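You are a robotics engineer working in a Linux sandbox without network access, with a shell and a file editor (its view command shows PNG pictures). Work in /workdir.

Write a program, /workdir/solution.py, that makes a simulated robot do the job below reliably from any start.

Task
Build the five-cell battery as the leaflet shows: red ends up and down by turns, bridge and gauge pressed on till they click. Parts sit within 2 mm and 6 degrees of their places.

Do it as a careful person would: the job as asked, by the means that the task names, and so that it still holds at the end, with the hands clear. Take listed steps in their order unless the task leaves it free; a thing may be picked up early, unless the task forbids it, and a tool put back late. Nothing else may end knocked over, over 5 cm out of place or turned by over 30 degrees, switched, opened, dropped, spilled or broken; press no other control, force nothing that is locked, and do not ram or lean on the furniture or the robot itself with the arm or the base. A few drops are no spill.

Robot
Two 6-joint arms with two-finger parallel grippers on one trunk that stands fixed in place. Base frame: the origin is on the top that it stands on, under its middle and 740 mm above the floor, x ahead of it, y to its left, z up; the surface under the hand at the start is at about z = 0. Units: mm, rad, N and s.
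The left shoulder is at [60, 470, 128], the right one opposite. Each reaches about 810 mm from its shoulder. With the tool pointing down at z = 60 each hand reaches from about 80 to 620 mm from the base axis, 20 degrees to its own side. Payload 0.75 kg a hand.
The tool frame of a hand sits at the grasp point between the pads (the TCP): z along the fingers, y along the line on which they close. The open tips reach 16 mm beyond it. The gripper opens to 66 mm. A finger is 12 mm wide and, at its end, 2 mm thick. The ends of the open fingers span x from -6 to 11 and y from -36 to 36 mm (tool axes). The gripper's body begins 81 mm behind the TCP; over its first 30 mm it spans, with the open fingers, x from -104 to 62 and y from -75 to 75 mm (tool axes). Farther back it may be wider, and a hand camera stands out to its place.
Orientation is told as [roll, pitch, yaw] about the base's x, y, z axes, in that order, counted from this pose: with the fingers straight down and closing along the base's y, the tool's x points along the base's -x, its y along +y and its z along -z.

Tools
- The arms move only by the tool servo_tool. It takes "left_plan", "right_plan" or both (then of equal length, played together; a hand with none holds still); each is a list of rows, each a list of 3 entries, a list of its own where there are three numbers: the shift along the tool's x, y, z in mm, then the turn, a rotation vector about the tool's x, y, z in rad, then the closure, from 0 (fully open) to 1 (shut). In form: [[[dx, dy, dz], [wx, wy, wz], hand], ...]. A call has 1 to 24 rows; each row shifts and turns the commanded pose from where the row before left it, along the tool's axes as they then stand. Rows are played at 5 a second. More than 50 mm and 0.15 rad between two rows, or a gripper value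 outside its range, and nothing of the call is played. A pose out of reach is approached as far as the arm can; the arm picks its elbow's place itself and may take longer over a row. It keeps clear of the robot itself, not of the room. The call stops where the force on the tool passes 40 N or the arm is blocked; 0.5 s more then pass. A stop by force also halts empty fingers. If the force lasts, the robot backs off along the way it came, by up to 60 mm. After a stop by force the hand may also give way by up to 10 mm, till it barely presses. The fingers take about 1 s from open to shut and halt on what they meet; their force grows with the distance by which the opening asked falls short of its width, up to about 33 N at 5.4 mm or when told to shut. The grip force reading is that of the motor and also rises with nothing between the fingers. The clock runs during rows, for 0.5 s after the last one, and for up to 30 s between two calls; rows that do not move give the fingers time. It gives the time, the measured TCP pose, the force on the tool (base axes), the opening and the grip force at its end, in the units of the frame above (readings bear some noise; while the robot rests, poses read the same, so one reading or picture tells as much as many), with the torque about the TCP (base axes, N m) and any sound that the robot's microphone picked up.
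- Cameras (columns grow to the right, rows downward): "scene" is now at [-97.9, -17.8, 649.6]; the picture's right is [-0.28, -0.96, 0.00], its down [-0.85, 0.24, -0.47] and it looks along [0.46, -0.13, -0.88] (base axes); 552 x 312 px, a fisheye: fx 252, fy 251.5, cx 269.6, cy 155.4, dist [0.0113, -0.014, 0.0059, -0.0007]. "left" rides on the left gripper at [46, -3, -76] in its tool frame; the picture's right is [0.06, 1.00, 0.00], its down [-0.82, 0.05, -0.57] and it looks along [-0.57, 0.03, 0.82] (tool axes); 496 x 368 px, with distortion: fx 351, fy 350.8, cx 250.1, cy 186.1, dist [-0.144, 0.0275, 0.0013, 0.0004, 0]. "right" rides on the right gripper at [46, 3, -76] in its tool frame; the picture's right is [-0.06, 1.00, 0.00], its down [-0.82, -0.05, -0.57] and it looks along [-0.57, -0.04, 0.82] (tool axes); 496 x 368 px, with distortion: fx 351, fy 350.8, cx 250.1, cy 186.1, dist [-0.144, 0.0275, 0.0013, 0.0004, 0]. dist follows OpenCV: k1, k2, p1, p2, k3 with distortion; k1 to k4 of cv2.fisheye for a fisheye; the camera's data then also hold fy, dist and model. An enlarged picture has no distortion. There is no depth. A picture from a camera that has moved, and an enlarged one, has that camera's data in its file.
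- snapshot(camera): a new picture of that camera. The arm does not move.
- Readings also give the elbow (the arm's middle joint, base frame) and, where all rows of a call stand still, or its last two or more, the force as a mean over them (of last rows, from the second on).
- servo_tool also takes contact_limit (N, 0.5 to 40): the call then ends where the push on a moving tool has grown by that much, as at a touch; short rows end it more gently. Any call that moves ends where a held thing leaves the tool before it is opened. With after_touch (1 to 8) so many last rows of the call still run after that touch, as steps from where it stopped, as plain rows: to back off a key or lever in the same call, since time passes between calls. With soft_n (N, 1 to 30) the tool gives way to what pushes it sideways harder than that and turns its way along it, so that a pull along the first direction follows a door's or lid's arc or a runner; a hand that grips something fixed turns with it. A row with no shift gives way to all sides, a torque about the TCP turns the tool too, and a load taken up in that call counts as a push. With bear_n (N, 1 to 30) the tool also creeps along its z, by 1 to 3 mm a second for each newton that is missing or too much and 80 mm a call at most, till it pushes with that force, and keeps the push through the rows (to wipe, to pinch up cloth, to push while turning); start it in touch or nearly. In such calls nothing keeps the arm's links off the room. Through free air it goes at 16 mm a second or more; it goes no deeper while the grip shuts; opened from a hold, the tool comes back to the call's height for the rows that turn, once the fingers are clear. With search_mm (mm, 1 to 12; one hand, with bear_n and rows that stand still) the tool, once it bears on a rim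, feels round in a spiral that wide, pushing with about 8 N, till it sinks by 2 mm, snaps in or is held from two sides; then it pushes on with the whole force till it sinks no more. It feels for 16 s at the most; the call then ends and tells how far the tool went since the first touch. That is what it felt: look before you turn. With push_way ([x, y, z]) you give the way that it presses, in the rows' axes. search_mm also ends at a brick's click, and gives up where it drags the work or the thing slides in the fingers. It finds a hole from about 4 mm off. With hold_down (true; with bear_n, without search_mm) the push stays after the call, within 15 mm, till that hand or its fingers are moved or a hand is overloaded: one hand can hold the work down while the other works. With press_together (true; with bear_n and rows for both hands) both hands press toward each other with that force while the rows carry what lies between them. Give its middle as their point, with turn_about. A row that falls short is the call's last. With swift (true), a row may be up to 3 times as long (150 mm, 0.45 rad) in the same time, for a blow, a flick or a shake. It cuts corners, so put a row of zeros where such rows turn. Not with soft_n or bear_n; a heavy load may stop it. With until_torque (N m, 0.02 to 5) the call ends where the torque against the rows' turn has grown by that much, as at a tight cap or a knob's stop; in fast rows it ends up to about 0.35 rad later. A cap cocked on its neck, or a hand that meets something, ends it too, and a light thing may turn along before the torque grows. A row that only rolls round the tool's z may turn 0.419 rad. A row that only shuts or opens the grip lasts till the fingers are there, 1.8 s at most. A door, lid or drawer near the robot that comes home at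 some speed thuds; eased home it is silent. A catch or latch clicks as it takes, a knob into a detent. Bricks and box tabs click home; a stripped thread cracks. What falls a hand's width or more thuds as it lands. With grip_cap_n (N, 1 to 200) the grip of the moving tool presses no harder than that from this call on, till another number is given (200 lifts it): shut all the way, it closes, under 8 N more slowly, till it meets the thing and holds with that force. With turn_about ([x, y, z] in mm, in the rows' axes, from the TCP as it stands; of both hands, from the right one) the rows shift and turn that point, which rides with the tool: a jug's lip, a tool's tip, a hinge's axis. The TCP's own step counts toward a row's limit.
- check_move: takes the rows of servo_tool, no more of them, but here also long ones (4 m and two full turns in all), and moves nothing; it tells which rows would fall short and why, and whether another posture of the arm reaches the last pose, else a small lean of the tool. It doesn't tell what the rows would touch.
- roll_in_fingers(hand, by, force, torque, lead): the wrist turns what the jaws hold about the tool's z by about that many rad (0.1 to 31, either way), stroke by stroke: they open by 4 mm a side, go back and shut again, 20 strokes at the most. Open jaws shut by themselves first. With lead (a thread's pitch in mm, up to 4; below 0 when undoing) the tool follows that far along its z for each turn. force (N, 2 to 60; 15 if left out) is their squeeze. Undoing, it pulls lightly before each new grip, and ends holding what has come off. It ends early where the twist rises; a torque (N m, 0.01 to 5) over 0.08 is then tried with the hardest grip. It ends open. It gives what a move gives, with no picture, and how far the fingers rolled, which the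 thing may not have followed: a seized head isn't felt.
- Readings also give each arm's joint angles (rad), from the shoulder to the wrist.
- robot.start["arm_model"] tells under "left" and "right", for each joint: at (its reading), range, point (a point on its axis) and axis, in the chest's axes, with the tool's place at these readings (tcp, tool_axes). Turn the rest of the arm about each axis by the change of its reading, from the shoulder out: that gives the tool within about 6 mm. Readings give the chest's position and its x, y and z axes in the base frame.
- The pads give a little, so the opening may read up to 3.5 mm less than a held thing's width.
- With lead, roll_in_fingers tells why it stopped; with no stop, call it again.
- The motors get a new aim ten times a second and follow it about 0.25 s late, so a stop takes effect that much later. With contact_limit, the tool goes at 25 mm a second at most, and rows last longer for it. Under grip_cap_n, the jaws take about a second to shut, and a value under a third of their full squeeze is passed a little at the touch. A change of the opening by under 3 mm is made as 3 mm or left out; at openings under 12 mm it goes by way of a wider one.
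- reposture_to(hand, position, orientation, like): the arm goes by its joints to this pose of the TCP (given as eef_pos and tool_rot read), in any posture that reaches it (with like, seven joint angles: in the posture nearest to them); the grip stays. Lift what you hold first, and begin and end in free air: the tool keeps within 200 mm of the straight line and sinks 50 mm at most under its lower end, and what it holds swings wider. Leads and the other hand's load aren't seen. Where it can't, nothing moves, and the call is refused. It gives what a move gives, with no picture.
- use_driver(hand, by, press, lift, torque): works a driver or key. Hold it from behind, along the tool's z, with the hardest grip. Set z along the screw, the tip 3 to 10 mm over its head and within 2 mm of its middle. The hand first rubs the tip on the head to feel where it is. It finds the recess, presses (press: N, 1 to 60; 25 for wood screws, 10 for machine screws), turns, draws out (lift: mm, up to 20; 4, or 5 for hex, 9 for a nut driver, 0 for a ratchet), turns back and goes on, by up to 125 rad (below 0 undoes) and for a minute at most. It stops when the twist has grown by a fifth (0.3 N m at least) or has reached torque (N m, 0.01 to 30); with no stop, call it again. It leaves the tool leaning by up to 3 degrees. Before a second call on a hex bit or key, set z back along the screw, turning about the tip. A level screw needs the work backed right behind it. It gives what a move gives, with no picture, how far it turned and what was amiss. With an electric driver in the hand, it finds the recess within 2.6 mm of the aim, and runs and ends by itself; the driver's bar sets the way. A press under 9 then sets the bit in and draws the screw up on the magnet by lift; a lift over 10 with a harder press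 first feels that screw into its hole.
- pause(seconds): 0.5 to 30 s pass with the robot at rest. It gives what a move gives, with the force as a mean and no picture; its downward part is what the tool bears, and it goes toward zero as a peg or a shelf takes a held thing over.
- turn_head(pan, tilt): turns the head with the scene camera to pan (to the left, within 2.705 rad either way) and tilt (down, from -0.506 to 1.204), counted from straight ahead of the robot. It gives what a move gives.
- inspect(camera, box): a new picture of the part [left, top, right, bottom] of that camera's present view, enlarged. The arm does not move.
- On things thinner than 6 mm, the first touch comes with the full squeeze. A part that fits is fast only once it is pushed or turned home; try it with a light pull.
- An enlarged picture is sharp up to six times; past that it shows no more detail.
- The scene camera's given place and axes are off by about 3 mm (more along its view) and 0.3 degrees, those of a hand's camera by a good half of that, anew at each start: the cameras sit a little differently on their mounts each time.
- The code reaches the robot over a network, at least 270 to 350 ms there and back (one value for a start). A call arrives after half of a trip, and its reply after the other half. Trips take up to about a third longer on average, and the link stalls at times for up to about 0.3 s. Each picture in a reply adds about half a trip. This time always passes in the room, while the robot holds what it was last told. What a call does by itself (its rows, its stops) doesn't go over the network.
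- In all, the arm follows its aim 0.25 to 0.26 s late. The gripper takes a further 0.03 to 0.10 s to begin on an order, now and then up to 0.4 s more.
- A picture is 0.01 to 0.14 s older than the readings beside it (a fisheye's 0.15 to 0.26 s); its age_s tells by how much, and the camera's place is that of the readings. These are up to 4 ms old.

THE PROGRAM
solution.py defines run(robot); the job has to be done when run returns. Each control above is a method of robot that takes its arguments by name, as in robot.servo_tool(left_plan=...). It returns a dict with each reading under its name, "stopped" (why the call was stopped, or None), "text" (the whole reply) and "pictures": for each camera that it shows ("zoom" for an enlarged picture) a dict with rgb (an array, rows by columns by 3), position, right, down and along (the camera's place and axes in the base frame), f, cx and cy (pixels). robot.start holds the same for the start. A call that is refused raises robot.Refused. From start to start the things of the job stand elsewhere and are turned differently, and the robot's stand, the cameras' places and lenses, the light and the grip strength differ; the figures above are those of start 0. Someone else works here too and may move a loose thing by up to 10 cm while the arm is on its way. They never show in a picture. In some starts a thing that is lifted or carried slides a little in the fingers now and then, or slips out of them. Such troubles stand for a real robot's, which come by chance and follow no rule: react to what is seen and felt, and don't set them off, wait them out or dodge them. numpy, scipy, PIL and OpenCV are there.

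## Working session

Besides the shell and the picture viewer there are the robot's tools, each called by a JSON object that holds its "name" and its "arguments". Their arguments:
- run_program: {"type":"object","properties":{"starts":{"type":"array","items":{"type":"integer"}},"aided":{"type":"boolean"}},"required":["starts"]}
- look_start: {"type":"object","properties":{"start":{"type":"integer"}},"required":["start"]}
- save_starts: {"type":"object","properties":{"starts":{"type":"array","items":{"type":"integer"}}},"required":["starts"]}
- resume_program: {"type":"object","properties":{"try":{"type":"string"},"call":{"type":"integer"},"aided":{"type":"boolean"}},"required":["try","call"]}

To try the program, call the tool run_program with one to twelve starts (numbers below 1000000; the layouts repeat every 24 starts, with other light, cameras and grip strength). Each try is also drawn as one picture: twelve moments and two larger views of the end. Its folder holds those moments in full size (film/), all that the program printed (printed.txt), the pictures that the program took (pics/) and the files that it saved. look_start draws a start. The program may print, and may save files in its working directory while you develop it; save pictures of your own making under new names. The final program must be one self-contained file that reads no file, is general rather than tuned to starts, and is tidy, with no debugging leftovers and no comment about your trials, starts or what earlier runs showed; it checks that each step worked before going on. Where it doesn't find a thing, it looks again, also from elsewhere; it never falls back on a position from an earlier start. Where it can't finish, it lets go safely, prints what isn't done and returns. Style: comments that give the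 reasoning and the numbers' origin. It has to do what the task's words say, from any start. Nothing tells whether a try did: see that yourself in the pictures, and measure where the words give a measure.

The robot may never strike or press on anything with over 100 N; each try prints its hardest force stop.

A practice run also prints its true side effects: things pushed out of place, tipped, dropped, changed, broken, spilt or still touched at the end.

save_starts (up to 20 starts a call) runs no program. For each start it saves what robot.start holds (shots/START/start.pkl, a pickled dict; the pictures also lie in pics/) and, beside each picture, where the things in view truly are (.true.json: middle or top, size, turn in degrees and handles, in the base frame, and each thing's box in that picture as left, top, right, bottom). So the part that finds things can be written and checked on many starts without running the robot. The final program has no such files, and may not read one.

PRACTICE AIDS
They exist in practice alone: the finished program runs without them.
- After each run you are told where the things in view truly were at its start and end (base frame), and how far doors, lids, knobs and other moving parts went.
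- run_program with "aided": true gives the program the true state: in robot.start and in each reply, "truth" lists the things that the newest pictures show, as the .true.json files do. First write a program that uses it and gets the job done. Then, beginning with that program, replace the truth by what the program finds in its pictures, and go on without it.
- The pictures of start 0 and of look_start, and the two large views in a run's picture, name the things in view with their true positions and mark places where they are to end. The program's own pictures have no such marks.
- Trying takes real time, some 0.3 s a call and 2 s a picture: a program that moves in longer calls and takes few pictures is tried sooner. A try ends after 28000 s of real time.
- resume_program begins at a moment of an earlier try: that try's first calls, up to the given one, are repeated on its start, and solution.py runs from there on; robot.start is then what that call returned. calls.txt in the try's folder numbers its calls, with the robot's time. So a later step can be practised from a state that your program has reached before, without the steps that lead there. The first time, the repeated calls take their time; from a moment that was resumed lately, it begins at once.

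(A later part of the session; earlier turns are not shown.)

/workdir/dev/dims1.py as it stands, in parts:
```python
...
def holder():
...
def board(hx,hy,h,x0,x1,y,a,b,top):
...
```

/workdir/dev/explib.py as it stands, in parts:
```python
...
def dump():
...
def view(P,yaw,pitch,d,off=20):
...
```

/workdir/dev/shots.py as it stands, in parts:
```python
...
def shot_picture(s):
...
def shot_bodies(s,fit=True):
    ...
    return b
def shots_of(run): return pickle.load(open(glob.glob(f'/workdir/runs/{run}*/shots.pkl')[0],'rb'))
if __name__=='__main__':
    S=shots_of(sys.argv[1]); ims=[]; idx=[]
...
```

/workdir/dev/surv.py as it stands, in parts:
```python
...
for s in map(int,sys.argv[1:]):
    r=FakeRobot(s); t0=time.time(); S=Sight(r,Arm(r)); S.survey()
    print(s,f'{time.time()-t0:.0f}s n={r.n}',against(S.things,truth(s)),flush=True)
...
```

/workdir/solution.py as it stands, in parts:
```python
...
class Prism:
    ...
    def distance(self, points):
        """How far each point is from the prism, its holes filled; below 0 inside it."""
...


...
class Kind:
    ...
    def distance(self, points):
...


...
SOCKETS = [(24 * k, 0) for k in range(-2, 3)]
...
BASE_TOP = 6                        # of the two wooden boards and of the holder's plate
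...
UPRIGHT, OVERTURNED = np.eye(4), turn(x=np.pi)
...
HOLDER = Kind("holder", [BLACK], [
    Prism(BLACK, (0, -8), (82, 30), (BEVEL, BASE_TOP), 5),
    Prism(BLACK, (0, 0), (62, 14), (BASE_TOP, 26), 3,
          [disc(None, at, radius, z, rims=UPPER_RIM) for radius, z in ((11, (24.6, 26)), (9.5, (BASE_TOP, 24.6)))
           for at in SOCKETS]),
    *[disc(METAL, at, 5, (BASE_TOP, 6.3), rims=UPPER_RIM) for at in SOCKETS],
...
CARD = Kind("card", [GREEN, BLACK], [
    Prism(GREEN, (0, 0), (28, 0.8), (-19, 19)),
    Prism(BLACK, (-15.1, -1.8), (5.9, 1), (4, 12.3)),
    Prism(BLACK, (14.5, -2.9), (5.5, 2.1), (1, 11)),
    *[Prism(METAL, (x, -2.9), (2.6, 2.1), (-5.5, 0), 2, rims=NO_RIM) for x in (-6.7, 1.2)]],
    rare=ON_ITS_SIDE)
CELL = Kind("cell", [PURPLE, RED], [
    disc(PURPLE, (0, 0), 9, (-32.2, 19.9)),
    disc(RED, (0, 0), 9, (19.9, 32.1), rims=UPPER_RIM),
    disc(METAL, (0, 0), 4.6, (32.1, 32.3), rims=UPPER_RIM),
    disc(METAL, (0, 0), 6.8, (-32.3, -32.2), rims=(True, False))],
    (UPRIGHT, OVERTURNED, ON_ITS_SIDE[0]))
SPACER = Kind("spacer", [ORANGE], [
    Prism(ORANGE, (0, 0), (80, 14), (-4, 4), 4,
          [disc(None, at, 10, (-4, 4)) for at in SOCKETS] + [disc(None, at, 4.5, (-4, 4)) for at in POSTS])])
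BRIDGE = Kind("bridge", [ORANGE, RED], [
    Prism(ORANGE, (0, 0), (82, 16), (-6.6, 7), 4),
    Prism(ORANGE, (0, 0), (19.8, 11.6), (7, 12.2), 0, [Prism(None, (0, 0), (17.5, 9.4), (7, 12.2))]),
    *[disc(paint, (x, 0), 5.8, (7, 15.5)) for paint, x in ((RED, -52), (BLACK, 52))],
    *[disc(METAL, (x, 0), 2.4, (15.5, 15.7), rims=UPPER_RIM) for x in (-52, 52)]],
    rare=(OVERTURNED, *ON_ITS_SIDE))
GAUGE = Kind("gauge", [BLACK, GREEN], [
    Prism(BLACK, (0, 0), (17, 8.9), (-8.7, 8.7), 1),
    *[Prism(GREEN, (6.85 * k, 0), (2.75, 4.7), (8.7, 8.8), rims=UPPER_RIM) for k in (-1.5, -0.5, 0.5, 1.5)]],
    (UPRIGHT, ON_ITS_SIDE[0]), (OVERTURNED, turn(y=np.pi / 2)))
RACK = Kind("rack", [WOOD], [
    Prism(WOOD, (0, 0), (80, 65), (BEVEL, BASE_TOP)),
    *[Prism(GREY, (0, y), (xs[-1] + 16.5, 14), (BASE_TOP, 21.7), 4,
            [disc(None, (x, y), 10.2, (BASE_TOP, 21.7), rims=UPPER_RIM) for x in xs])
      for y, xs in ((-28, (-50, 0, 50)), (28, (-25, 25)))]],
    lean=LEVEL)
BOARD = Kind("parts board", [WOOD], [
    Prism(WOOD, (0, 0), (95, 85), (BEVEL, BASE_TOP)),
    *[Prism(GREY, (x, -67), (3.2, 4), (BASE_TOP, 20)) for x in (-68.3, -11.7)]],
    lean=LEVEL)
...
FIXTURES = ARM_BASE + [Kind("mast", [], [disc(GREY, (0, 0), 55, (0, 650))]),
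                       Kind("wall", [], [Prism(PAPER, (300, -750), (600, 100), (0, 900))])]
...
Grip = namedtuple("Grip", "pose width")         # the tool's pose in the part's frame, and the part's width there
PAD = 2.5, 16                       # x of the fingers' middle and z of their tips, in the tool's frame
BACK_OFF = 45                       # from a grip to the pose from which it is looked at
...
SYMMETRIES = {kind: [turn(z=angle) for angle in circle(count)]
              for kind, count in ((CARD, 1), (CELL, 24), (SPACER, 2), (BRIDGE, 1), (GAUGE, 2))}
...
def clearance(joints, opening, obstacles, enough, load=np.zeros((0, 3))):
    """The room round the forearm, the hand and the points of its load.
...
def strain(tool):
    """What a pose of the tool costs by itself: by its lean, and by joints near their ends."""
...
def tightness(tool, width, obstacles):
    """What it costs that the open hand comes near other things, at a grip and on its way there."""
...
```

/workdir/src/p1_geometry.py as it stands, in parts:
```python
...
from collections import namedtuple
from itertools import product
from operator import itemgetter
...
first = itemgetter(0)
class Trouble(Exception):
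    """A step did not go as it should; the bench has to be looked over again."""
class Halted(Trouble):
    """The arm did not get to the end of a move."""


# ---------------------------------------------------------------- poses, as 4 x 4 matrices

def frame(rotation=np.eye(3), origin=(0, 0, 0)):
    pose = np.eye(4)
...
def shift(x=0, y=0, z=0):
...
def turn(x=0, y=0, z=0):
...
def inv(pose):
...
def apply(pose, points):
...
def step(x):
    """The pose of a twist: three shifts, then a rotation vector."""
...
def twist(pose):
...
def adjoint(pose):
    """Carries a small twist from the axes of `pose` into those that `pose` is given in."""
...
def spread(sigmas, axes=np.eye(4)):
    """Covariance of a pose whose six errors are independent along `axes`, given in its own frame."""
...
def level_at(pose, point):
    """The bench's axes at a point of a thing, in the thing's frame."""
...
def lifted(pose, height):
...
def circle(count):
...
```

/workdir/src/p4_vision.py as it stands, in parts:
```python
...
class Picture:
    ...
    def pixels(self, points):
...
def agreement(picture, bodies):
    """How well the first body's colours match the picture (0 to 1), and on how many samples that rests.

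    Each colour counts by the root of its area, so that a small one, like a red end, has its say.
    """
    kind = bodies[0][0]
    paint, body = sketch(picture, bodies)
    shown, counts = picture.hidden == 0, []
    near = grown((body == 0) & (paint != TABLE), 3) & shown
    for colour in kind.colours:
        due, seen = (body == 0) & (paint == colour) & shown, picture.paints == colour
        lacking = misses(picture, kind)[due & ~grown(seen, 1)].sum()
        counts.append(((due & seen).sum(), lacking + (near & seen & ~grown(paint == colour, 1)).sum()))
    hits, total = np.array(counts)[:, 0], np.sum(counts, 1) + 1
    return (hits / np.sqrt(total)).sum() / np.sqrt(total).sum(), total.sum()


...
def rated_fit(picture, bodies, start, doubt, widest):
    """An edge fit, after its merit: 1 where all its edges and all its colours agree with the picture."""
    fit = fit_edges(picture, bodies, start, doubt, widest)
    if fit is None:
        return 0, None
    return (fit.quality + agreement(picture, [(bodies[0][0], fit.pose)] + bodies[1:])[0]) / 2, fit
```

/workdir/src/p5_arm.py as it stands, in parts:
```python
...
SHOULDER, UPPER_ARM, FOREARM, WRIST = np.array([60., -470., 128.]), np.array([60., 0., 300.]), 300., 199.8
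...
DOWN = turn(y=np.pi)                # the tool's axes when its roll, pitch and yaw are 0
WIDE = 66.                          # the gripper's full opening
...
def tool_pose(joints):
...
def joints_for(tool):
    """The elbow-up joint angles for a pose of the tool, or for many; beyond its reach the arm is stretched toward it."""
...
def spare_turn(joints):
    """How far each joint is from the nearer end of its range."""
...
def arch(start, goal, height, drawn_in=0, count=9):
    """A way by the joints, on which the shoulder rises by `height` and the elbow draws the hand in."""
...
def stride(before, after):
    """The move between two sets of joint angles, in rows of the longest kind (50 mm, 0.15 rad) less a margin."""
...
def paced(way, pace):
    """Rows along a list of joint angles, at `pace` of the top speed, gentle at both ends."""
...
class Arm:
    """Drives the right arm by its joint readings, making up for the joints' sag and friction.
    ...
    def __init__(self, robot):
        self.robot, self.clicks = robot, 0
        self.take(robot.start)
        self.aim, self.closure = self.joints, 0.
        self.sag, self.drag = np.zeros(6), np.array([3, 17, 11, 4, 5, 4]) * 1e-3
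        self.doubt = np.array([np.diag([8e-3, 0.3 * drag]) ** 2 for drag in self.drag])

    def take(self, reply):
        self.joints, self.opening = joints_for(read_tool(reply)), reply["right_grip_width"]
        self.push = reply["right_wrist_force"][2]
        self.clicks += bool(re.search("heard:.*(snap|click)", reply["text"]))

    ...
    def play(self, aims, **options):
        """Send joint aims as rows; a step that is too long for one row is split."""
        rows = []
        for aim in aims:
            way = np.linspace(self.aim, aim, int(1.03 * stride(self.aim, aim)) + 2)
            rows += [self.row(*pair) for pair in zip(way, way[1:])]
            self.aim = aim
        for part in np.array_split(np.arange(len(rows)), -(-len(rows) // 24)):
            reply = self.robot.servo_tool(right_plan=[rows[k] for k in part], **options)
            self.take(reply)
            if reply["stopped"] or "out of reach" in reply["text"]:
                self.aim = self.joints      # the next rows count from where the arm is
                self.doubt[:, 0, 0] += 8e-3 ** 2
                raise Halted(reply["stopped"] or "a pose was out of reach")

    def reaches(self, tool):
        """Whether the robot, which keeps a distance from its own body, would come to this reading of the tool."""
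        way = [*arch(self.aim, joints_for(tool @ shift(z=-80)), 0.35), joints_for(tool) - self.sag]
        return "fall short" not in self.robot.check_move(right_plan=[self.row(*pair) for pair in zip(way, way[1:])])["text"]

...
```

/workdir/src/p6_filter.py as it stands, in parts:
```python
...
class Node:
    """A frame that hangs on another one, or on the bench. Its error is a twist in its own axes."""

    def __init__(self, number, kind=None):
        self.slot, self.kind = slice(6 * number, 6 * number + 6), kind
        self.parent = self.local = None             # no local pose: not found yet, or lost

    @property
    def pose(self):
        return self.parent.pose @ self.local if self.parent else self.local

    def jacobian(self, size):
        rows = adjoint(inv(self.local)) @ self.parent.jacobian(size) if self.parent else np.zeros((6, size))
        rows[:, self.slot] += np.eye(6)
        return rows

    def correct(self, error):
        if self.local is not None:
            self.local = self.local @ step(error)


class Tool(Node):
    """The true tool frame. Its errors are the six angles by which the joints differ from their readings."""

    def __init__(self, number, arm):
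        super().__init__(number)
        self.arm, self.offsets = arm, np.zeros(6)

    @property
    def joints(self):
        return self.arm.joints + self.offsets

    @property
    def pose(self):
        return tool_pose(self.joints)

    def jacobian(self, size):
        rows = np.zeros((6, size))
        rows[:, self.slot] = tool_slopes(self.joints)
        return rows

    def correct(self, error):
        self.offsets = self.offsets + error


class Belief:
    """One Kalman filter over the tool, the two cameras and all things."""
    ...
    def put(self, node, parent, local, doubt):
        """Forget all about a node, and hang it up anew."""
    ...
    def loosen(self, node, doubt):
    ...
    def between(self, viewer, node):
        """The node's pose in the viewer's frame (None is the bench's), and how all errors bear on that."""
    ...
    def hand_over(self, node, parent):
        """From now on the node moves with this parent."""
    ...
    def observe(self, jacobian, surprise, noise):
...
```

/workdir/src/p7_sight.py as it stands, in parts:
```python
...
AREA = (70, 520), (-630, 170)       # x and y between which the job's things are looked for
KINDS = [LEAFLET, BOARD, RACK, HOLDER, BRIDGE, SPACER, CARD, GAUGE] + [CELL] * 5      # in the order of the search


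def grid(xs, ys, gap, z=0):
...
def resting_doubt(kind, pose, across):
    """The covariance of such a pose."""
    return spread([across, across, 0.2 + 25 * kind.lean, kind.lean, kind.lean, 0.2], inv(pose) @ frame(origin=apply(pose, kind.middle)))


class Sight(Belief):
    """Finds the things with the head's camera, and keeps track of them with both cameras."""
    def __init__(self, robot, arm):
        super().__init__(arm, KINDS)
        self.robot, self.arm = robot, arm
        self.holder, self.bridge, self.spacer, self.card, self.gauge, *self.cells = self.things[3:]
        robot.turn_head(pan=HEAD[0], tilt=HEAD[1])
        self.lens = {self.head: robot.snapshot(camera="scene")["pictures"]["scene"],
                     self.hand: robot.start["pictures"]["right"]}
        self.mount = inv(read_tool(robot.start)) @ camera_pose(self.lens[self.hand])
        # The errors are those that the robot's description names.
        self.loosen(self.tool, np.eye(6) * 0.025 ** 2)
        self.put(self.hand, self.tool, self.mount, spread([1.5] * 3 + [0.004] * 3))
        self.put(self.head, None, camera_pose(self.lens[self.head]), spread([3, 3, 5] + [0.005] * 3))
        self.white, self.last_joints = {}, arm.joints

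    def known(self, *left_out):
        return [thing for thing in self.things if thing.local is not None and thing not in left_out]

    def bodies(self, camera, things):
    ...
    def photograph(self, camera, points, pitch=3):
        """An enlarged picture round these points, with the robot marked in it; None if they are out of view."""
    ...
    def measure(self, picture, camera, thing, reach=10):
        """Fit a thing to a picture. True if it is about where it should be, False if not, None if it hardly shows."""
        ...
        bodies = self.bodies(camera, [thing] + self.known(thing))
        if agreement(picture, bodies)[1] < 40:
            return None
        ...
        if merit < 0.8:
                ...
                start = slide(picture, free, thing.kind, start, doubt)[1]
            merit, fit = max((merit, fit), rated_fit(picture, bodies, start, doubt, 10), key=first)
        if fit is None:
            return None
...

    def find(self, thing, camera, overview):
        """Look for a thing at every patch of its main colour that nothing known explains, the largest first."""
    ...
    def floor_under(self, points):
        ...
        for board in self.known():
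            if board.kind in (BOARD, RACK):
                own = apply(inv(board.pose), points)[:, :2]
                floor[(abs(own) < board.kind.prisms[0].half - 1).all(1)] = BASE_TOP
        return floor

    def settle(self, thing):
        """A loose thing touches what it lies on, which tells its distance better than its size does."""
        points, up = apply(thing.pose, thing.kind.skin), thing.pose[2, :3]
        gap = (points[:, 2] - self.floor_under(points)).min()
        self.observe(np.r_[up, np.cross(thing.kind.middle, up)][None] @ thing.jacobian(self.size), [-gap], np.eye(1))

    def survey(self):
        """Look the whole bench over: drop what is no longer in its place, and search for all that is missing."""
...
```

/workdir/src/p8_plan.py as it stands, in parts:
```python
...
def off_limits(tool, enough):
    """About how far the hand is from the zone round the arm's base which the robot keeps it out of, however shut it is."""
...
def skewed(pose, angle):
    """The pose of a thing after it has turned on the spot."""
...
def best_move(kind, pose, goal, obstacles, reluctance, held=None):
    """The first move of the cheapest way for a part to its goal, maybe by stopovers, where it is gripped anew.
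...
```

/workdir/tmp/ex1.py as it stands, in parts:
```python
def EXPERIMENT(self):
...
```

```bash
cd /workdir; python - <<'EOF'
def sub(p,a,b,count=1):
    s=open(p).read(); assert a in s,(p,a); open(p,'w').write(s.replace(a,b) if count==0 else s.replace(a,b,count))
sub('src/p1_geometry.py','''end of a move."""
''','''end of a move."""


class Dropped(Trouble):
    """The part has left the fingers."""
''')
p='src/p5_arm.py'
sub(p,'self.robot, self.clicks = robot, 0','self.robot, self.clicks = robot, 0\n        self.load = None                # the width of what the fingers hold')
sub(p,'''            if reply["stopped"] or "out of reach" in reply["text"]:
                self.aim = self.joints      # the next rows count from where the arm is
                self.doubt[:, 0, 0] += 8e-3 ** 2
                raise Halted(reply["stopped"] or "a pose was out of reach")
''','''            halt = reply["stopped"] or ("a pose was out of reach" if "out of reach" in reply["text"] else "")
            if halt:
                self.aim = self.joints      # the next rows count from where the arm is
                self.doubt[:, 0, 0] += 8e-3 ** 2
            if self.load and ("left the tool" in halt or self.opening < self.load - 5):
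                raise Dropped("the part has left the fingers")
            if halt:
                raise Halted(halt)
''')
p='src/p6_filter.py'
sub(p,'''    @property
    def pose(self):
        return self.parent.pose''','''    @property
    def found(self):
        return self.local is not None and (self.parent is None or self.parent.found)

    @property
    def pose(self):
        return self.parent.pose''')
sub(p,'''the joints differ from their readings."""
''','''the joints differ from their readings."""
    found = True
''')
sub(p,'''    def jacobian(self, size):
        rows = adjoint''','''    @property
    def skin(self):
        return apply(self.pose, self.kind.skin)

    def jacobian(self, size):
        rows = adjoint''')
p='src/p4_vision.py'
sub(p,'''    """How well the first body's colours match the picture (0 to 1), and on how many samples that rests.

    Each colour counts by the root of its area, so that a small one, like a red end, has its say.
    """''','''    """For each colour of the first body, how many samples agree with the picture and how many bear on it."""''')
sub(p,'''    hits, total = np.array(counts)[:, 0], np.sum(counts, 1) + 1
    return (hits / np.sqrt(total)).sum() / np.sqrt(total).sum(), total.sum()
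''','''    return np.array(counts)[:, 0], np.sum(counts, 1) + 1
''')
sub(p,'''    return (fit.quality + agreement(picture, [(bodies[0][0], fit.pose)] + bodies[1:])[0]) / 2, fit
''','''    # Each colour counts by the root of its area, so that a small one, like a red end, has its say.
    hits, total = agreement(picture, [(bodies[0][0], fit.pose)] + bodies[1:])
    colours = (hits / np.sqrt(total)).sum() / np.sqrt(total).sum()
    if bodies[0][0] is HOLDER:      # a glare turns its black as light as the table, and it has edges enough
        colours = max(colours, fit.quality)
    return (fit.quality + colours) / 2, fit
''')
p='src/p7_sight.py'
sub(p,'0.2], inv(pose) @ frame(origin=apply(pose, kind.middle)))','0.2], level_at(pose, kind.middle))')
sub(p,'''        self.loosen(self.tool, np.eye(6) * 0.025 ** 2)
''','''        self.doubt_joints()
''')
sub(p,'''    def known(self, *left_out):
        return [thing for thing in self.things if thing.local is not None and thing not in left_out]
''','''    def doubt_joints(self):
        self.put(self.tool, None, None, np.eye(6) * 0.025 ** 2)
        self.tool.offsets = np.zeros(6)

    def known(self, *left_out):
        return [thing for thing in self.things if thing.found and thing not in left_out]

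    def nudged(self, thing, by):
        """Allow for a thing's having been pushed along by about so many mm."""
        self.loosen(thing, spread(by * np.array([1, 1, thing.kind.lean, 0.03 * thing.kind.lean, 0.03 * thing.kind.lean, 1 / thing.kind.radius]),
                                  level_at(thing.pose, thing.kind.middle)))
''')
sub(p,'if agreement(picture, bodies)[1] < 40:','if agreement(picture, bodies)[1].sum() < 40:')
sub(p,'''            merit, fit = max((merit, fit), rated_fit(picture, bodies, start, doubt, 10), key=first)
''','''            scattered = [prior @ step(jump) for jump in SCATTER @ np.linalg.cholesky(doubt).T]
            tried = [picture.pixels(apply(prior, thing.kind.corners))]
            for start in [start] + scattered:
                corners = picture.pixels(apply(start, thing.kind.corners))
                if merit < 0.8 and abs(corners - tried).max((1, 2)).min() > 8:      # a fit reaches that far by itself
                    tried.append(corners)
                    merit, fit = max((merit, fit), rated_fit(picture, bodies, start, doubt, 10), key=first)
''')
sub(p,'''# in the order of the search
''','''# in the order of the search
SCATTER = np.random.default_rng(0).normal(size=(40, 6))     # where a poor fit begins again, in sigmas
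''')
sub(p,'''            if board.kind in (BOARD, RACK):
                own = apply(inv(board.pose), points)[:, :2]
                floor[(abs(own) < board.kind.prisms[0].half - 1).all(1)] = BASE_TOP
''','''            if board.kind in (BOARD, RACK, HOLDER):
                plate = board.kind.prisms[0]
                floor[(abs(apply(inv(board.pose), points)[:, :2] - plate.middle) < plate.half - 1).all(1)] = BASE_TOP
''')
sub(p,'''the height of the table, or of a board'''.replace('the h','The h'),'The height of the table, or of a board or plate')
sub(p,'''        points, up = apply(thing.pose, thing.kind.skin), thing.pose[2, :3]
''','''        points, up = thing.skin, thing.pose[2, :3]
''')
s=open(p).read(); a=s.index('    def survey(self):')
s=s[:a]+'''    def check(self, thing):
        """Measure a thing with the head's camera; it is lost if that shows it to be gone."""
        picture = self.photograph(self.head, thing.skin)
        verdict = picture and self.measure(picture, self.head, thing)
        if verdict is False:
            thing.local = None
        return verdict

    def survey(self, camera):
        """Search the camera's whole view for all that is missing."""
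        missing = [thing for thing in self.things if thing.local is None]
        overview = missing and self.photograph(camera, grid(*AREA, 30), pitch=2)
        for thing in missing if overview else ():
            self.find(thing, camera, overview)


'''
open(p,'w').write(s)
EOF
cat > src/p9_job.py <<'EOF'
# ---------------------------------------------------------------- the job

# The leaflet's steps: each part's pose in the holder (the gauge's in the bridge), and how deep it goes in.
Step = namedtuple("Step", "name kind seat depth clicks", defaults=[False])
STEPS = [Step("the card", CARD, shift(0, -28, 25), 18.6),
         *[Step(f"a cell, red end up, in socket {k + 1}", CELL, shift(*SOCKETS[k], 38.6), 20) for k in (0, 2, 4)],
         *[Step(f"a cell, red end down, in socket {k + 1}", CELL, shift(*SOCKETS[k], 38.6) @ OVERTURNED, 20) for k in (1, 3)],
         Step("the spacer", SPACER, shift(z=52.3), 28.7),
         Step("the bridge", BRIDGE, shift(z=78.6), 6, clicks=True),
         Step("the gauge", GAUGE, shift(z=15.7), 5.2, clicks=True)]
SAFE = 25                           # the room that is kept on long moves
ABOVE_ALL = 140                     # a height of the TCP at which the fingers clear the finished battery
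PARK = shift(300, -480, 260) @ DOWN                 # from here the arm hides nothing from the head's camera
NUDGES = [(0, 0), (0, 0), (0, 1.3), (0, -1.3), (1.3, 0), (-1.3, 0)]     # a part that stands on a rim is tried here
PATIENCE = 30                       # setbacks in all


class Job:
    def __init__(self, robot):
        self.arm = Arm(robot)
        if robot.start["left_eef_pos"][1] < 300:        # the left hand would be in the way, and in the view
            robot.reposture_to(hand="left", position=[330, 430, 260], orientation=[0, 0, 0], like=[0, 0, 0, 1.6, 0, 1.6, 0])
        self.sight = Sight(robot, self.arm)
        self.tool, self.holder = self.sight.tool, self.sight.holder
        self.held, self.calibrated = None, False
        self.fast = set()           # the parts that have clicked home, and those that are locked in under them
        self.setbacks = 0           # since the last step that was finished
        self.dice = np.random.default_rng(0)

    # ------------------------------------------------------------ moving

    def obstacles(self, *left_out):
        return ([(thing.kind, thing.pose) for thing in self.sight.known(self.held, *left_out)]
                + [(kind, np.eye(4)) for kind in FIXTURES])

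    def straight(self, tool, pace=0.2, **options):
        """Move the true tool along a line to this pose."""
        start = self.tool.pose
        move = twist(inv(start) @ tool)
        way = joints_for(np.array([start @ step(share * move) for share in np.linspace(0, 1, 8)]))
        self.arm.follow(paced(way - self.tool.offsets, pace), **options)

    def travel(self, tool, opening=None):
        """Swing over to this pose by the joints, in an arch as low as the things in between allow."""
        start, goal = self.tool.joints, joints_for(tool)
        load = apply(self.held.local, self.held.kind.skin) if self.held else np.zeros((0, 3))
        obstacles, widest = self.obstacles(), max(self.arm.opening, opening or 0)
        arches = []
        for height, drawn_in in product((0, 0.1, 0.2, 0.35, 0.5), (0, 0.3)):
            way = arch(start, goal, height, drawn_in, 12 + int(3 * stride(start, goal)))
            gaps = np.array([clearance(joints, widest, obstacles, SAFE, load) for joints in way])
            gone = np.cumsum([0] + [48 * stride(a, b) for a, b in zip(way, way[1:])])
            wanted = np.minimum(SAFE, np.minimum(gaps[0] + gone / 6, gaps[-1] + (gone[-1] - gone) / 6))
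            arches.append(((gaps - wanted).min(), gaps.min() - min(0, gaps[0]), way))
            if arches[-1][0] > -2:
                break
        _, gap, way = max(arches, key=first)
        if gap < -2:
            raise Trouble("there is no free way for the hand")
        self.arm.follow(paced(way - self.tool.offsets, 0.75), opening)

    def home_in(self, tool, point=(0, 0, 0), within=0.5, tries=3):
        """Correct the tool till this point of it is where it should be. The joints stick, so that may take a few tries."""
        for _ in range(tries):
            if np.linalg.norm(apply(self.tool.pose, point) - apply(tool, point)) < within:
                break
            self.straight(tool)

    def lower(self, tool, height, give=2.5):
        """Go down toward a pose, from this height over it and past it, till something holds the tool back or clicks.

        The arm is a spring of about 3 N/mm, so the way by which the tool trails its aim sets the push.
        """
        clicks = self.arm.clicks
        for aim in np.arange(height - 3, -give - 5, -3):
            self.straight(lifted(tool, aim), 0.1, free=False)
            if self.tool.pose[2, 3] - tool[2, 3] - aim > give or self.arm.push > 30 or self.arm.clicks > clicks:
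                break

    def ease(self):
        """Take the push off the tool, so that it does not jump when the fingers open."""
        self.straight(self.tool.pose, free=False)

    def withdraw(self):
        """Get out from between the things, and out of the head camera's view."""
        if not self.held and self.arm.closure == 1:
            self.arm.grip(min(WIDE, self.arm.opening + 7))
        if self.tool.pose[2, 3] < ABOVE_ALL:
            self.straight(lifted(self.tool.pose, 35) if self.held else self.tool.pose @ shift(z=-30), 0.3, free=False)
            self.straight(lifted(self.tool.pose, max(0, ABOVE_ALL - self.tool.pose[2, 3])), 0.5)
        self.travel(PARK)

    # ------------------------------------------------------------ looking

    def look(self, *things, head=True):
        """Measure things with the hand's camera and the head's: True for those in place, False if gone, else None."""
        things = list(dict.fromkeys(things))
        verdicts = {thing: set() for thing in things}
        for camera in [self.sight.head] * head + [self.sight.hand]:
            picture = self.sight.photograph(camera, np.vstack([thing.skin for thing in things]))
            for thing in things if picture else ():
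                verdicts[thing].add(self.sight.measure(picture, camera, thing))
        return {thing: max(seen - {None}, default=None) for thing, seen in verdicts.items()}

    def confirm(self, part):
        """Measure a loose part from close by. If it is not there as it was, it may at least still be in view."""
        if not self.look(part, head=False)[part]:
            part.local = None
            self.sight.survey(self.sight.hand)
            raise Trouble(f"the {part.kind.name} is not where it was")

    def viewpoint(self, point, distance, roll):
        """A pose that has the hand's camera looking at a point, with plenty of room and the wrist rolled about so."""
        obstacles, poses = self.obstacles(), []
        for yaw, pitch in product(circle(16), (0, 0.3)):
            # The camera is 46 mm beside the TCP and 76 mm behind it; at a slant of 1 in 2 it sees past the fingers.
            pose = shift(*point) @ turn(z=yaw) @ turn(y=pitch) @ DOWN @ shift(distance / 2 - 46, 0, 76 - distance)
            joints = joints_for(pose)
            if spare_turn(joints).min() > 0:
                poses.append((abs(joints[5] - roll) - clearance(joints, WIDE, obstacles, 45) / 10, pose))
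        return min(poses, key=first, default=(0, PARK))[1]

    def calibrate(self):
        """Look at the holder from three sides, which shows the errors of the joints and of the cameras."""
        self.sight.doubt_joints()
        for roll in (0, -1.3, 1.3):
            self.travel(self.viewpoint(apply(self.holder.pose, (0, 0, 20)), 215, roll))
            if self.sight.check(self.holder) is False or not self.look(self.holder, *self.built(), head=False)[self.holder]:
                raise Trouble("the holder is not where it was")
        self.calibrated = True

    def seek(self, kind):
        """The things of this kind that are not built in yet; if none is known, the bench is searched from all sides."""
        def spare():
            return [thing for thing in self.sight.known(*self.built()) if thing.kind is kind]

        for spot in grid((170, 370), (-520, 80), 200):
            if spare():
                break
            self.travel(self.viewpoint(spot, 300, 0), None if self.held else WIDE)
            self.sight.survey(self.sight.head)
            self.sight.survey(self.sight.hand)
        if not spare():
            raise Trouble(f"the {kind.name} cannot be found")
        return spare()

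    def take_stock(self):
        """Look the whole bench over: check what is known, and search for what is missing, first in its own place."""
        sight = self.sight
        for thing in sight.things:
            if thing.found and thing is not self.held and thing not in self.fast:
                sight.nudged(thing, 0.5 if thing.parent else 4)
                sight.check(thing)
        for stage in STEPS if self.calibrated else ():
            lost = [thing for thing in sight.things if thing.kind is stage.kind and thing.local is None]
            if lost and self.base(stage).found and not self.seated(stage):
                sight.put(lost[0], self.base(stage), stage.seat, spread([1, 1, 2] + [0.03] * 3))
                if not (sight.check(lost[0]) and self.seated(stage)):
                    lost[0].local = None
            if not self.seated(stage):
                break
        sight.survey(sight.head)
        self.seek(HOLDER)

    # ------------------------------------------------------------ what is done

    def base(self, stage):
        return self.sight.bridge if stage.kind is GAUGE else self.holder

    def seated(self, stage):
        """The part that is in this step's place, if any. One that is not in it is off by much more than is allowed here."""
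        for part in self.sight.known(self.held) if self.base(stage).found else ():
            if part.kind is stage.kind:
                errors = [twist(inv(self.base(stage).pose @ stage.seat @ turned) @ part.pose) for turned in SYMMETRIES[part.kind]]
                if any(np.linalg.norm(error[:3]) < 3.5 and np.linalg.norm(error[3:]) < 0.22 for error in errors):
                    return part
        return None

    def built(self):
        return [part for part in map(self.seated, STEPS) if part]

    def done(self, stage):
        part = self.seated(stage)
        return bool(part) and (not stage.clicks or part in self.fast)

    # ------------------------------------------------------------ handling

    def reluctance(self, tool):
        """A pose near the base has to be allowed, if possible with 6 mm to spare. After setbacks, other grips get their turn."""
        cost = self.dice.uniform(0, max(0, self.setbacks - 1))
        if off_limits(tool, 20) == 20:
            return cost
        inward = SHOULDER[:2] - tool[:2, 3]
        for margin, more in ((6, 0), (1, 4)):
            joints = joints_for(shift(*inward * margin / np.hypot(*inward)) @ tool)
            if self.arm.reaches(tool_pose(joints - self.tool.offsets)):
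                return cost + more
        return np.inf

    def plan(self, part, stage):
        """The next move for a part toward this step's place; with no step, toward any free spot."""
        goal = stage and self.base(stage).pose @ stage.seat
        held = Grip(inv(part.local), self.arm.load) if part is self.held else None
        return best_move(part.kind, part.pose, goal, self.obstacles(part), self.reluctance, held)

    def choose(self, stage):
        """The part for this step, and its first move. One that has fallen onto the holder goes first."""
        def rank(part):
            return HOLDER.distance(apply(inv(self.holder.pose), part.skin)).min() > 8, round(-part.pose[2, 2] * stage.seat[2, 2])

        for _, parts in groupby(sorted(self.seek(stage.kind), key=rank), rank):
            part, move = min(((part, self.plan(part, stage)) for part in parts), key=lambda choice: choice[1].cost)
            if move.grip:
                return part, move
        raise Trouble(f"no grip reaches the {stage.kind.name}")

    def pick(self, part, move):
        sight, grip = self.sight, move.grip
        width = grip.width + 18 * abs(move.skew)

        def tool_at(back):
            return skewed(part.pose, move.skew) @ grip.pose @ shift(z=-back)

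        def opening():
            """As much room between the fingers and the part as they have on their far sides."""
            joints, obstacles = joints_for(tool_at(0)), self.obstacles(part)
            return width + 2 * max((8, 6, 4, 2.5), key=lambda gap: min(gap, clearance(joints, width + 2 * gap, obstacles, 10)))

        self.travel(tool_at(BACK_OFF), max(opening(), 14))
        sight.nudged(part, 2.5)
        self.confirm(part)
        if np.isinf(tightness(tool_at(0), grip.width, self.obstacles(part))):
            raise Trouble(f"the {part.kind.name} has to be gripped in another way")
        self.straight(tool_at(18), opening=opening())
        self.confirm(part)
        self.home_in(tool_at(18), within=1.2, tries=2)
        try:
            self.straight(tool_at(0), 0.1, contact_limit=12)
            self.home_in(tool_at(0), within=1.5, tries=1)
        except Halted:      # the tips may have touched the top that the part lies on
            if np.linalg.norm(self.tool.pose[:3, 3] - tool_at(0)[:3, 3]) > 3.5:
                raise
        self.arm.grip(0)
        if not grip.width - 4 < self.arm.opening < width + 2:
            raise Trouble(f"the fingers missed the {part.kind.name}")
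        self.held, self.arm.load = part, grip.width
        part.local = part.local @ inv(part.pose) @ skewed(part.pose, move.skew)
        sight.hand_over(part, self.tool)
        # The pads centre the part and turn it square to them.
        sight.loosen(part, spread([1, 3, 1, 0.06, 0.03, 0.1], grip.pose @ shift(z=12)))
        local, jacobian = sight.between(self.tool, part)
        square = [1, 3, 5]
        sight.observe((adjoint(inv(grip.pose)) @ jacobian)[square], -twist(local @ grip.pose)[square],
                      np.diag([0.4, 0.02, 0.02 + abs(move.skew) / 3]) ** 2)
        self.straight(lifted(self.tool.pose, 35), 0.3, free=False)

    def look_at_load(self, slide, *others):
        """Measure the held part, which may have slid between the pads by about so many mm, or by much more."""
        part = self.held
        for amount in (slide, 7):
            self.sight.loosen(part, spread(amount * np.array([1, 0.1, 1, 0.003, 0.04, 0.003]), inv(part.local) @ shift(z=12)))
            seen = self.look(*others, part)
            if False in [seen[thing] for thing in others[:1]]:
                raise Trouble(f"the {others[0].kind.name} is not where it was")
            if seen[part]:
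                return True
        return False

    def release(self, parent):
        self.ease()
        part, width = self.held, self.arm.load
        self.held = self.arm.load = None
        self.sight.hand_over(part, parent)
        self.sight.loosen(part, spread([1.5] * 3 + [0.03] * 3))
        self.arm.grip(max(width + 7, 13))
        self.straight(self.tool.pose @ shift(z=-BACK_OFF), 0.3, free=False)

    def put_down(self, target):
        part = self.held
        self.travel(lifted(target, 35) @ inv(part.local))
        height = 6 if self.look_at_load(2) else 35
        self.straight(lifted(target, height) @ inv(part.local))
        self.lower(target @ inv(part.local), height, give=1.5)
        self.release(None)
        self.sight.nudged(part, 3)
        self.sight.settle(part)
        self.confirm(part)

    def set_aside(self):
        move = self.plan(self.held, None)
        if not move.grip:
            raise Trouble(f"the {self.held.kind.name} cannot be put down as it is held")
        self.put_down(move.target)

    def insert(self, stage, target):
        part, base = self.held, self.base(stage)
        seat, clicks = inv(base.pose) @ target, self.arm.clicks
        nose = apply(inv(seat), (*seat[:2, 3], apply(seat, part.kind.corners)[:, 2].min()))

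        def tool_at(height, aside=(0, 0)):
            return lifted(base.pose @ shift(*aside) @ seat, height) @ inv(part.local)

        def height():
            return part.pose[2, 3] - (base.pose @ seat)[2, 3]

        self.travel(tool_at(stage.depth + 28))
        if not self.look_at_load(2, base, self.holder):
            self.set_aside()
            raise Trouble(f"the {part.kind.name} did not show in the fingers")
        for aside in NUDGES:
            self.straight(tool_at(stage.depth + 7), free=False)
            self.look_at_load(0.7, base, self.holder)
            self.home_in(tool_at(stage.depth + 2.5, aside), apply(part.local, nose))
            self.lower(tool_at(0, aside), stage.depth + 2.5)
            self.sight.nudged(self.holder, 1)
            if self.arm.clicks > clicks:
                break
            self.look_at_load(1, base, self.holder)
            self.note("height", height())
            if height() < 2.5 + stage.clicks:       # a catch holds its part about 1 mm above its place
                break
        else:
            raise Trouble(f"{stage.name} does not go in")
        if stage.clicks and self.arm.clicks == clicks:
            self.lower(tool_at(0), 0, give=15)
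        if self.arm.clicks > clicks:
            self.fast.update([part, *self.built()])
        self.release(base)
        self.verify(stage, part)

    def press(self, stage):
        """Press a part that lies in its place home, with the tips of the shut fingers."""
        part, clicks = self.seated(stage), self.arm.clicks
        top = part.kind.prisms[0].z[1]
        tips = np.array([shift(z=top) @ turn(z=yaw) @ DOWN @ shift(-PAD[0], 0, -PAD[1]) for yaw in (0, np.pi)])
        tip = tips[strain(part.pose @ tips).argmin()]
        self.travel(lifted(part.pose @ tip, 25), 0)
        if not self.look(part, self.holder)[part]:
            raise Trouble(f"{stage.name} is not where it was")
        self.home_in(lifted(part.pose @ tip, 8), within=1)
        self.lower(part.pose @ tip, 8, give=15)
        self.straight(lifted(self.tool.pose, BACK_OFF), 0.3, opening=30, free=False)
        if self.arm.clicks == clicks:
            raise Trouble(f"{stage.name} did not click")
        self.fast.update(self.built())
        self.verify(stage, part)

    def verify(self, stage, part):
        self.sight.nudged(self.holder, 1)
        seen = self.look(self.holder, *[thing for thing in self.built() if thing not in self.fast], self.base(stage), part)
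        self.note("seat error", twist(inv(self.base(stage).pose @ stage.seat) @ part.pose))
        if self.seated(stage) is not part or any(seen[thing] is False for thing in seen.keys() - self.fast - {self.holder}):
            raise Trouble(f"not all is in its place after {stage.name}")

    def note(self, *what):
        pass

    def carry_out(self, stage):
        for _ in range(5):          # the longest way has three stopovers and a press
            if self.held and self.held.kind is not stage.kind:
                self.set_aside()
            if self.seated(stage):
                self.press(stage)
            else:
                if not self.held:
                    self.pick(*self.choose(stage))
                move = self.plan(self.held, stage)
                if move.final:
                    self.insert(stage, move.target)
                elif move.grip:
                    self.put_down(move.target)
                else:
                    self.set_aside()
            if self.done(stage):
                self.setbacks = 0
                return
        raise Trouble(f"{stage.name} does not get to its place")

    def build(self):
        """Work through the steps. After any trouble, stand back, take stock and go on from what is really there."""
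        for attempt in range(PATIENCE):
            try:
                if attempt:
                    self.withdraw()
                self.take_stock()
                if not self.calibrated or self.setbacks % 3 == 2:
                    self.calibrate()
                for stage in STEPS:
                    if not self.done(stage):
                        self.carry_out(stage)
                self.withdraw()
                return
            except Trouble as trouble:
                print(f"Taking stock anew: {trouble}.")
                self.setbacks += 1
                if isinstance(trouble, Dropped):
                    self.held.local = self.held = self.arm.load = None


def run(robot):
    Job(robot).build()
EOF
sed -i 's/^from itertools import product/from itertools import groupby, product/' src/p1_geometry.py
cat > dev/layer.py <<'EOF'


# ================= development layer =================
import pickle, time, traceback, os, builtins
np.set_printoptions(precision=2, suppress=True, linewidth=200)
LOG = open("log.txt", "w"); SHOTS = []; T0 = time.time(); NOW = [0., 0, ""]
def log(*a):
    builtins.print(f"{NOW[0]:.0f}s c{NOW[1]}", *[f"{x:.2f}" if isinstance(x, float) else x for x in a], file=LOG, flush=True)
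def print(*a):
    log("TROUBLE", *a); builtins.print(f"{NOW[0]:.0f}s", *a)
class Proxy:
    def __init__(s, robot): s.r = robot; s.start = robot.start
    def __getattr__(s, name):
        def call(**k):
            r = getattr(s.r, name)(**k); NOW[1] += 1; NOW[0] = r.get("time") or NOW[0]
            extra = [l for l in r["text"].split("\n") if not l.startswith(("time", "left_", "right_", "chest", "head", "right joints", "taken", "left joints", "stops so far")) and "of its own" not in l]
            if extra and name != "check_move": log("TEXT", name, extra)
            return r
        return call
_rated = rated_fit; LAST = []
def rated_fit(picture, bodies, start, doubt, widest):
    m, fit = _rated(picture, bodies, start, doubt, widest); LAST.append((m, fit)); return m, fit
_measure = Sight.measure; PNG = {}
def measure(self, picture, camera, thing, *a, **k):
    del LAST[:]
    bodies = self.bodies(camera, [thing] + self.known(thing)); prior, J = self.between(camera, thing); S = J @ self.doubt @ J.T
    v = _measure(self, picture, camera, thing, *a, **k)
    m, fit = max(LAST, key=first) if LAST else (0, None)
    cam = "hand" if camera is self.hand else "head"
    d = twist(inv(prior) @ fit.pose) if fit else np.zeros(6)
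    log(f"  #{len(SHOTS)} {cam} {thing.kind.name} {v} m{m:.2f} q{fit.quality if fit else 0:.2f} n{len(LAST)} moved", d[:3].round(1), np.degrees(d[3:]).round(1), "sig", np.sqrt(np.diag(S))[:3].round(1))
    if PNG.get("of") is not picture: PNG.update(of=picture, png=cv2.imencode(".jpg", picture.rgb, [cv2.IMWRITE_JPEG_QUALITY, 97, cv2.IMWRITE_JPEG_SAMPLING_FACTOR, cv2.IMWRITE_JPEG_SAMPLING_FACTOR_444])[1])
    SHOTS.append(dict(call=NOW[1], cam=cam, bodies=[(KINDS.index(k), p) for k, p in bodies], fit=fit.pose if fit else None, S=S, v=v, m=m,
                      png=PNG["png"], f=picture.f, centre=picture.centre, hidden=picture.hidden, pitch=picture.pitch, white=self.white[camera], phase=NOW[2], pose=camera.pose, tool=self.tool.pose, opening=self.arm.opening))
    return v
Sight.measure = measure
def describe(x):
    if isinstance(x, Node): return x.kind.name + (f"@{x.pose[:3, 3].round()} up{x.pose[:3, 2].round(2)}" if x.found else "")
    if isinstance(x, Step): return x.name
    if isinstance(x, Move): return f"cost {x.cost:.1f} skew {x.skew} w{x.grip.width} at {apply(x.grip.pose, (2.5, 0, 16)).round()} dir {x.grip.pose[:3, 2].round(2)}"
    if isinstance(x, Kind): return x.name
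    if isinstance(x, np.ndarray) and x.shape == (4, 4): return f"@{x[:3, 3].round()} up{x[:3, 2].round(2)}"
    return ""
def traced(cls, name, show=None):
    f = getattr(cls, name)
    def g(self, *a, **k):
        NOW[2] = name
        log("DO", name, *map(describe, a))
        return f(self, *a, **k)
    setattr(cls, name, g)
for name in TRACED: traced(Job, name)
_follow = Arm.follow
def follow(self, rows, *a, **k):
    try: _follow(self, rows, *a, **k)
    finally:
        e = tool_pose(self.joints)[:3, 3] - tool_pose(rows[-1])[:3, 3]
        log(f"    follow n{len(rows)} at", tool_pose(self.joints)[:3, 3].round(), "err", e.round(1), "dq", ((self.joints - rows[-1]) * 1e3).round().astype(int), "F", self.force, "w", self.opening)
Arm.follow = follow
_take = Arm.take
def take(self, reply): _take(self, reply); self.force = reply["right_wrist_force"]
Arm.take = take
Job.note = lambda self, *a: log("NOTE", *a)
class Saver(pickle.Pickler):
    def persistent_id(s, o):
        if isinstance(o, Proxy): return "robot"
        if isinstance(o, Kind): return ("kind", KINDS.index(o))
        if isinstance(o, type) and o.__name__ in ("Job", "Arm", "Sight", "Node", "Tool"): return ("class", o.__name__)
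class Loader(pickle.Unpickler):
    def persistent_load(s, p): return s.robot if p == "robot" else KINDS[p[1]] if p[0] == "kind" else globals()[p[1]]
def save_state(job, tag):
    Saver(open(f"state_{tag}.pkl", "wb")).dump((NOW[1], job)); log("STATE", tag, "after call", NOW[1])
def load_state(robot, path):
    l = Loader(open(path, "rb")); l.robot = robot; NOW[1], job = l.load(); return job
_carry = Job.carry_out
def carry_out(self, stage):
    k = [i for i, s in enumerate(STEPS) if s is stage][0]
    save_state(self, f"c{NOW[1]}")
    if k == STOP_AT: raise SystemExit
    log("offsets deg", np.degrees(self.tool.offsets), "mount", twist(inv(self.sight.mount) @ self.sight.hand.local)[:3])
    return _carry(self, stage)
Job.carry_out = carry_out
_withdraw = Job.withdraw
def withdraw(self): save_state(self, f"c{NOW[1]}"); return _withdraw(self)
Job.withdraw = withdraw
PATIENCE = min(PATIENCE, DEV_PATIENCE)
_run = run
def run(robot):
    robot = Proxy(robot)
    try:
        if RESUME: EXPERIMENT(load_state(robot, RESUME))
        else: _run(robot)
    except SystemExit: pass
    except Exception: log(traceback.format_exc()); builtins.print(traceback.format_exc()[-300:])
    log("END real", time.time() - T0, "cpu", time.process_time())
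    pickle.dump(SHOTS, open("shots.pkl", "wb"))
EOF
cat > mk.sh <<'EOF'
#!/bin/bash
# mk.sh [stop_at] [resume state] [experiment file]
cd /workdir
{ cat src/p*.py; echo; echo "DEV_PATIENCE=${PAT:-7}; STOP_AT=${1:-99}; RESUME='${2}'; TRACED=[n for n in ('calibrate','pick','put_down','insert','release','carry_out','press','withdraw','take_stock','set_aside','verify') if hasattr(Job,n)]"
  if [ -n "$3" ]; then cat $3; else printf 'def EXPERIMENT(job):\n    job.build()\n'; fi
  cat dev/layer.py; } > solution.py
python -c "import ast;ast.parse(open('/workdir/solution.py').read())"; python -m pyflakes solution.py 2>/dev/null
EOF
./mk.sh; cd dev; sed -i 's/S.survey()/S.survey(S.head)/' surv.py; cat > refit.py <<'EOF'
from shots import *
def remeasure(s):
    pic=shot_picture(s); b=shot_bodies(s,False); S=Sight.__new__(Sight); Belief.__init__(S,None,[k for k,_ in b]); S.put(S.head,None,np.eye(4),np.zeros((6,6)))
    for t,(k,p) in zip(S.things,b): S.put(t,None,p,np.zeros((6,6)))
    S.loosen(S.things[0],s['S']); t0=time.time(); v=S.measure(pic,S.head,S.things[0]); return v,twist(inv(b[0][1])@S.things[0].pose),time.time()-t0
if __name__=='__main__':
    S=shots_of(sys.argv[1])
    for i in sys.argv[2:]: print(i,remeasure(S[int(i)]))
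EOF
python refit.py 015_start13 13; python refit.py 015_start8 13 14 17; python refit.py 016_start9 18 22 38; python surv.py 9 13
```

```text
13 (True, array([ 7.34, 14.71, -1.55,  0.02, -0.03,  0.11]), 2.5056777000427246)
13 (True, array([-0.45, -8.8 ,  0.4 , -0.03,  0.  , -0.02]), 0.17512845993041992)
14 (True, array([-1.14,  0.69, -0.26, -0.  ,  0.  , -0.  ]), 0.0794682502746582)
17 (False, array([0., 0., 0., 0., 0., 0.]), 0.24059295654296875)
18 (True, array([-0.03,  1.8 ,  0.06,  0.  ,  0.  , -0.  ]), 0.05519366264343262)
22 (True, array([ 0.4 ,  0.54, -0.63,  0.  , -0.  , -0.  ]), 0.052926063537597656)
38 (True, array([-0.52,  0.3 ,  0.32,  0.  ,  0.  , -0.  ]), 0.05534839630126953)
9 16s n=15 leaf(-90,9) part(-2,-7,0 y0 t0) hold(-1,-7,-0 y0 t0) brid(-2,-7,-1 y0 t0) spac(-2,-6,-1 y0 t0) card(-3,-5,1 y1 t0) gaug(-3,-6,1 y1 t-3) cell(1,-7,-1 y0 t-1) cell(0,-6,-1 y0 t-1) cell(-1,-7,-1 y0 t1) cell(-0,-6,-1 y0 t1) cell(-0,-6,-1 y0 t1)
13 23s n=19 leaf(-101,-8) part(-4,3,0 y-1 t0) hold(-3,2,-0 y-0 t0) brid(-4,2,-1 y-0 t1) spac(-4,3,-0 y-0 t1) card(-5,4,1 y0 t1) gaug(-4,3,0 y0 t2) cell(-2,2,-0 y-1 t-0) cell(-3,3,-0 y0 t1) cell(-2,1,-1 y0 t-1) cell(-2,1,-1 y0 t-1) cell(-3,2,-1 y0 t1)
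```

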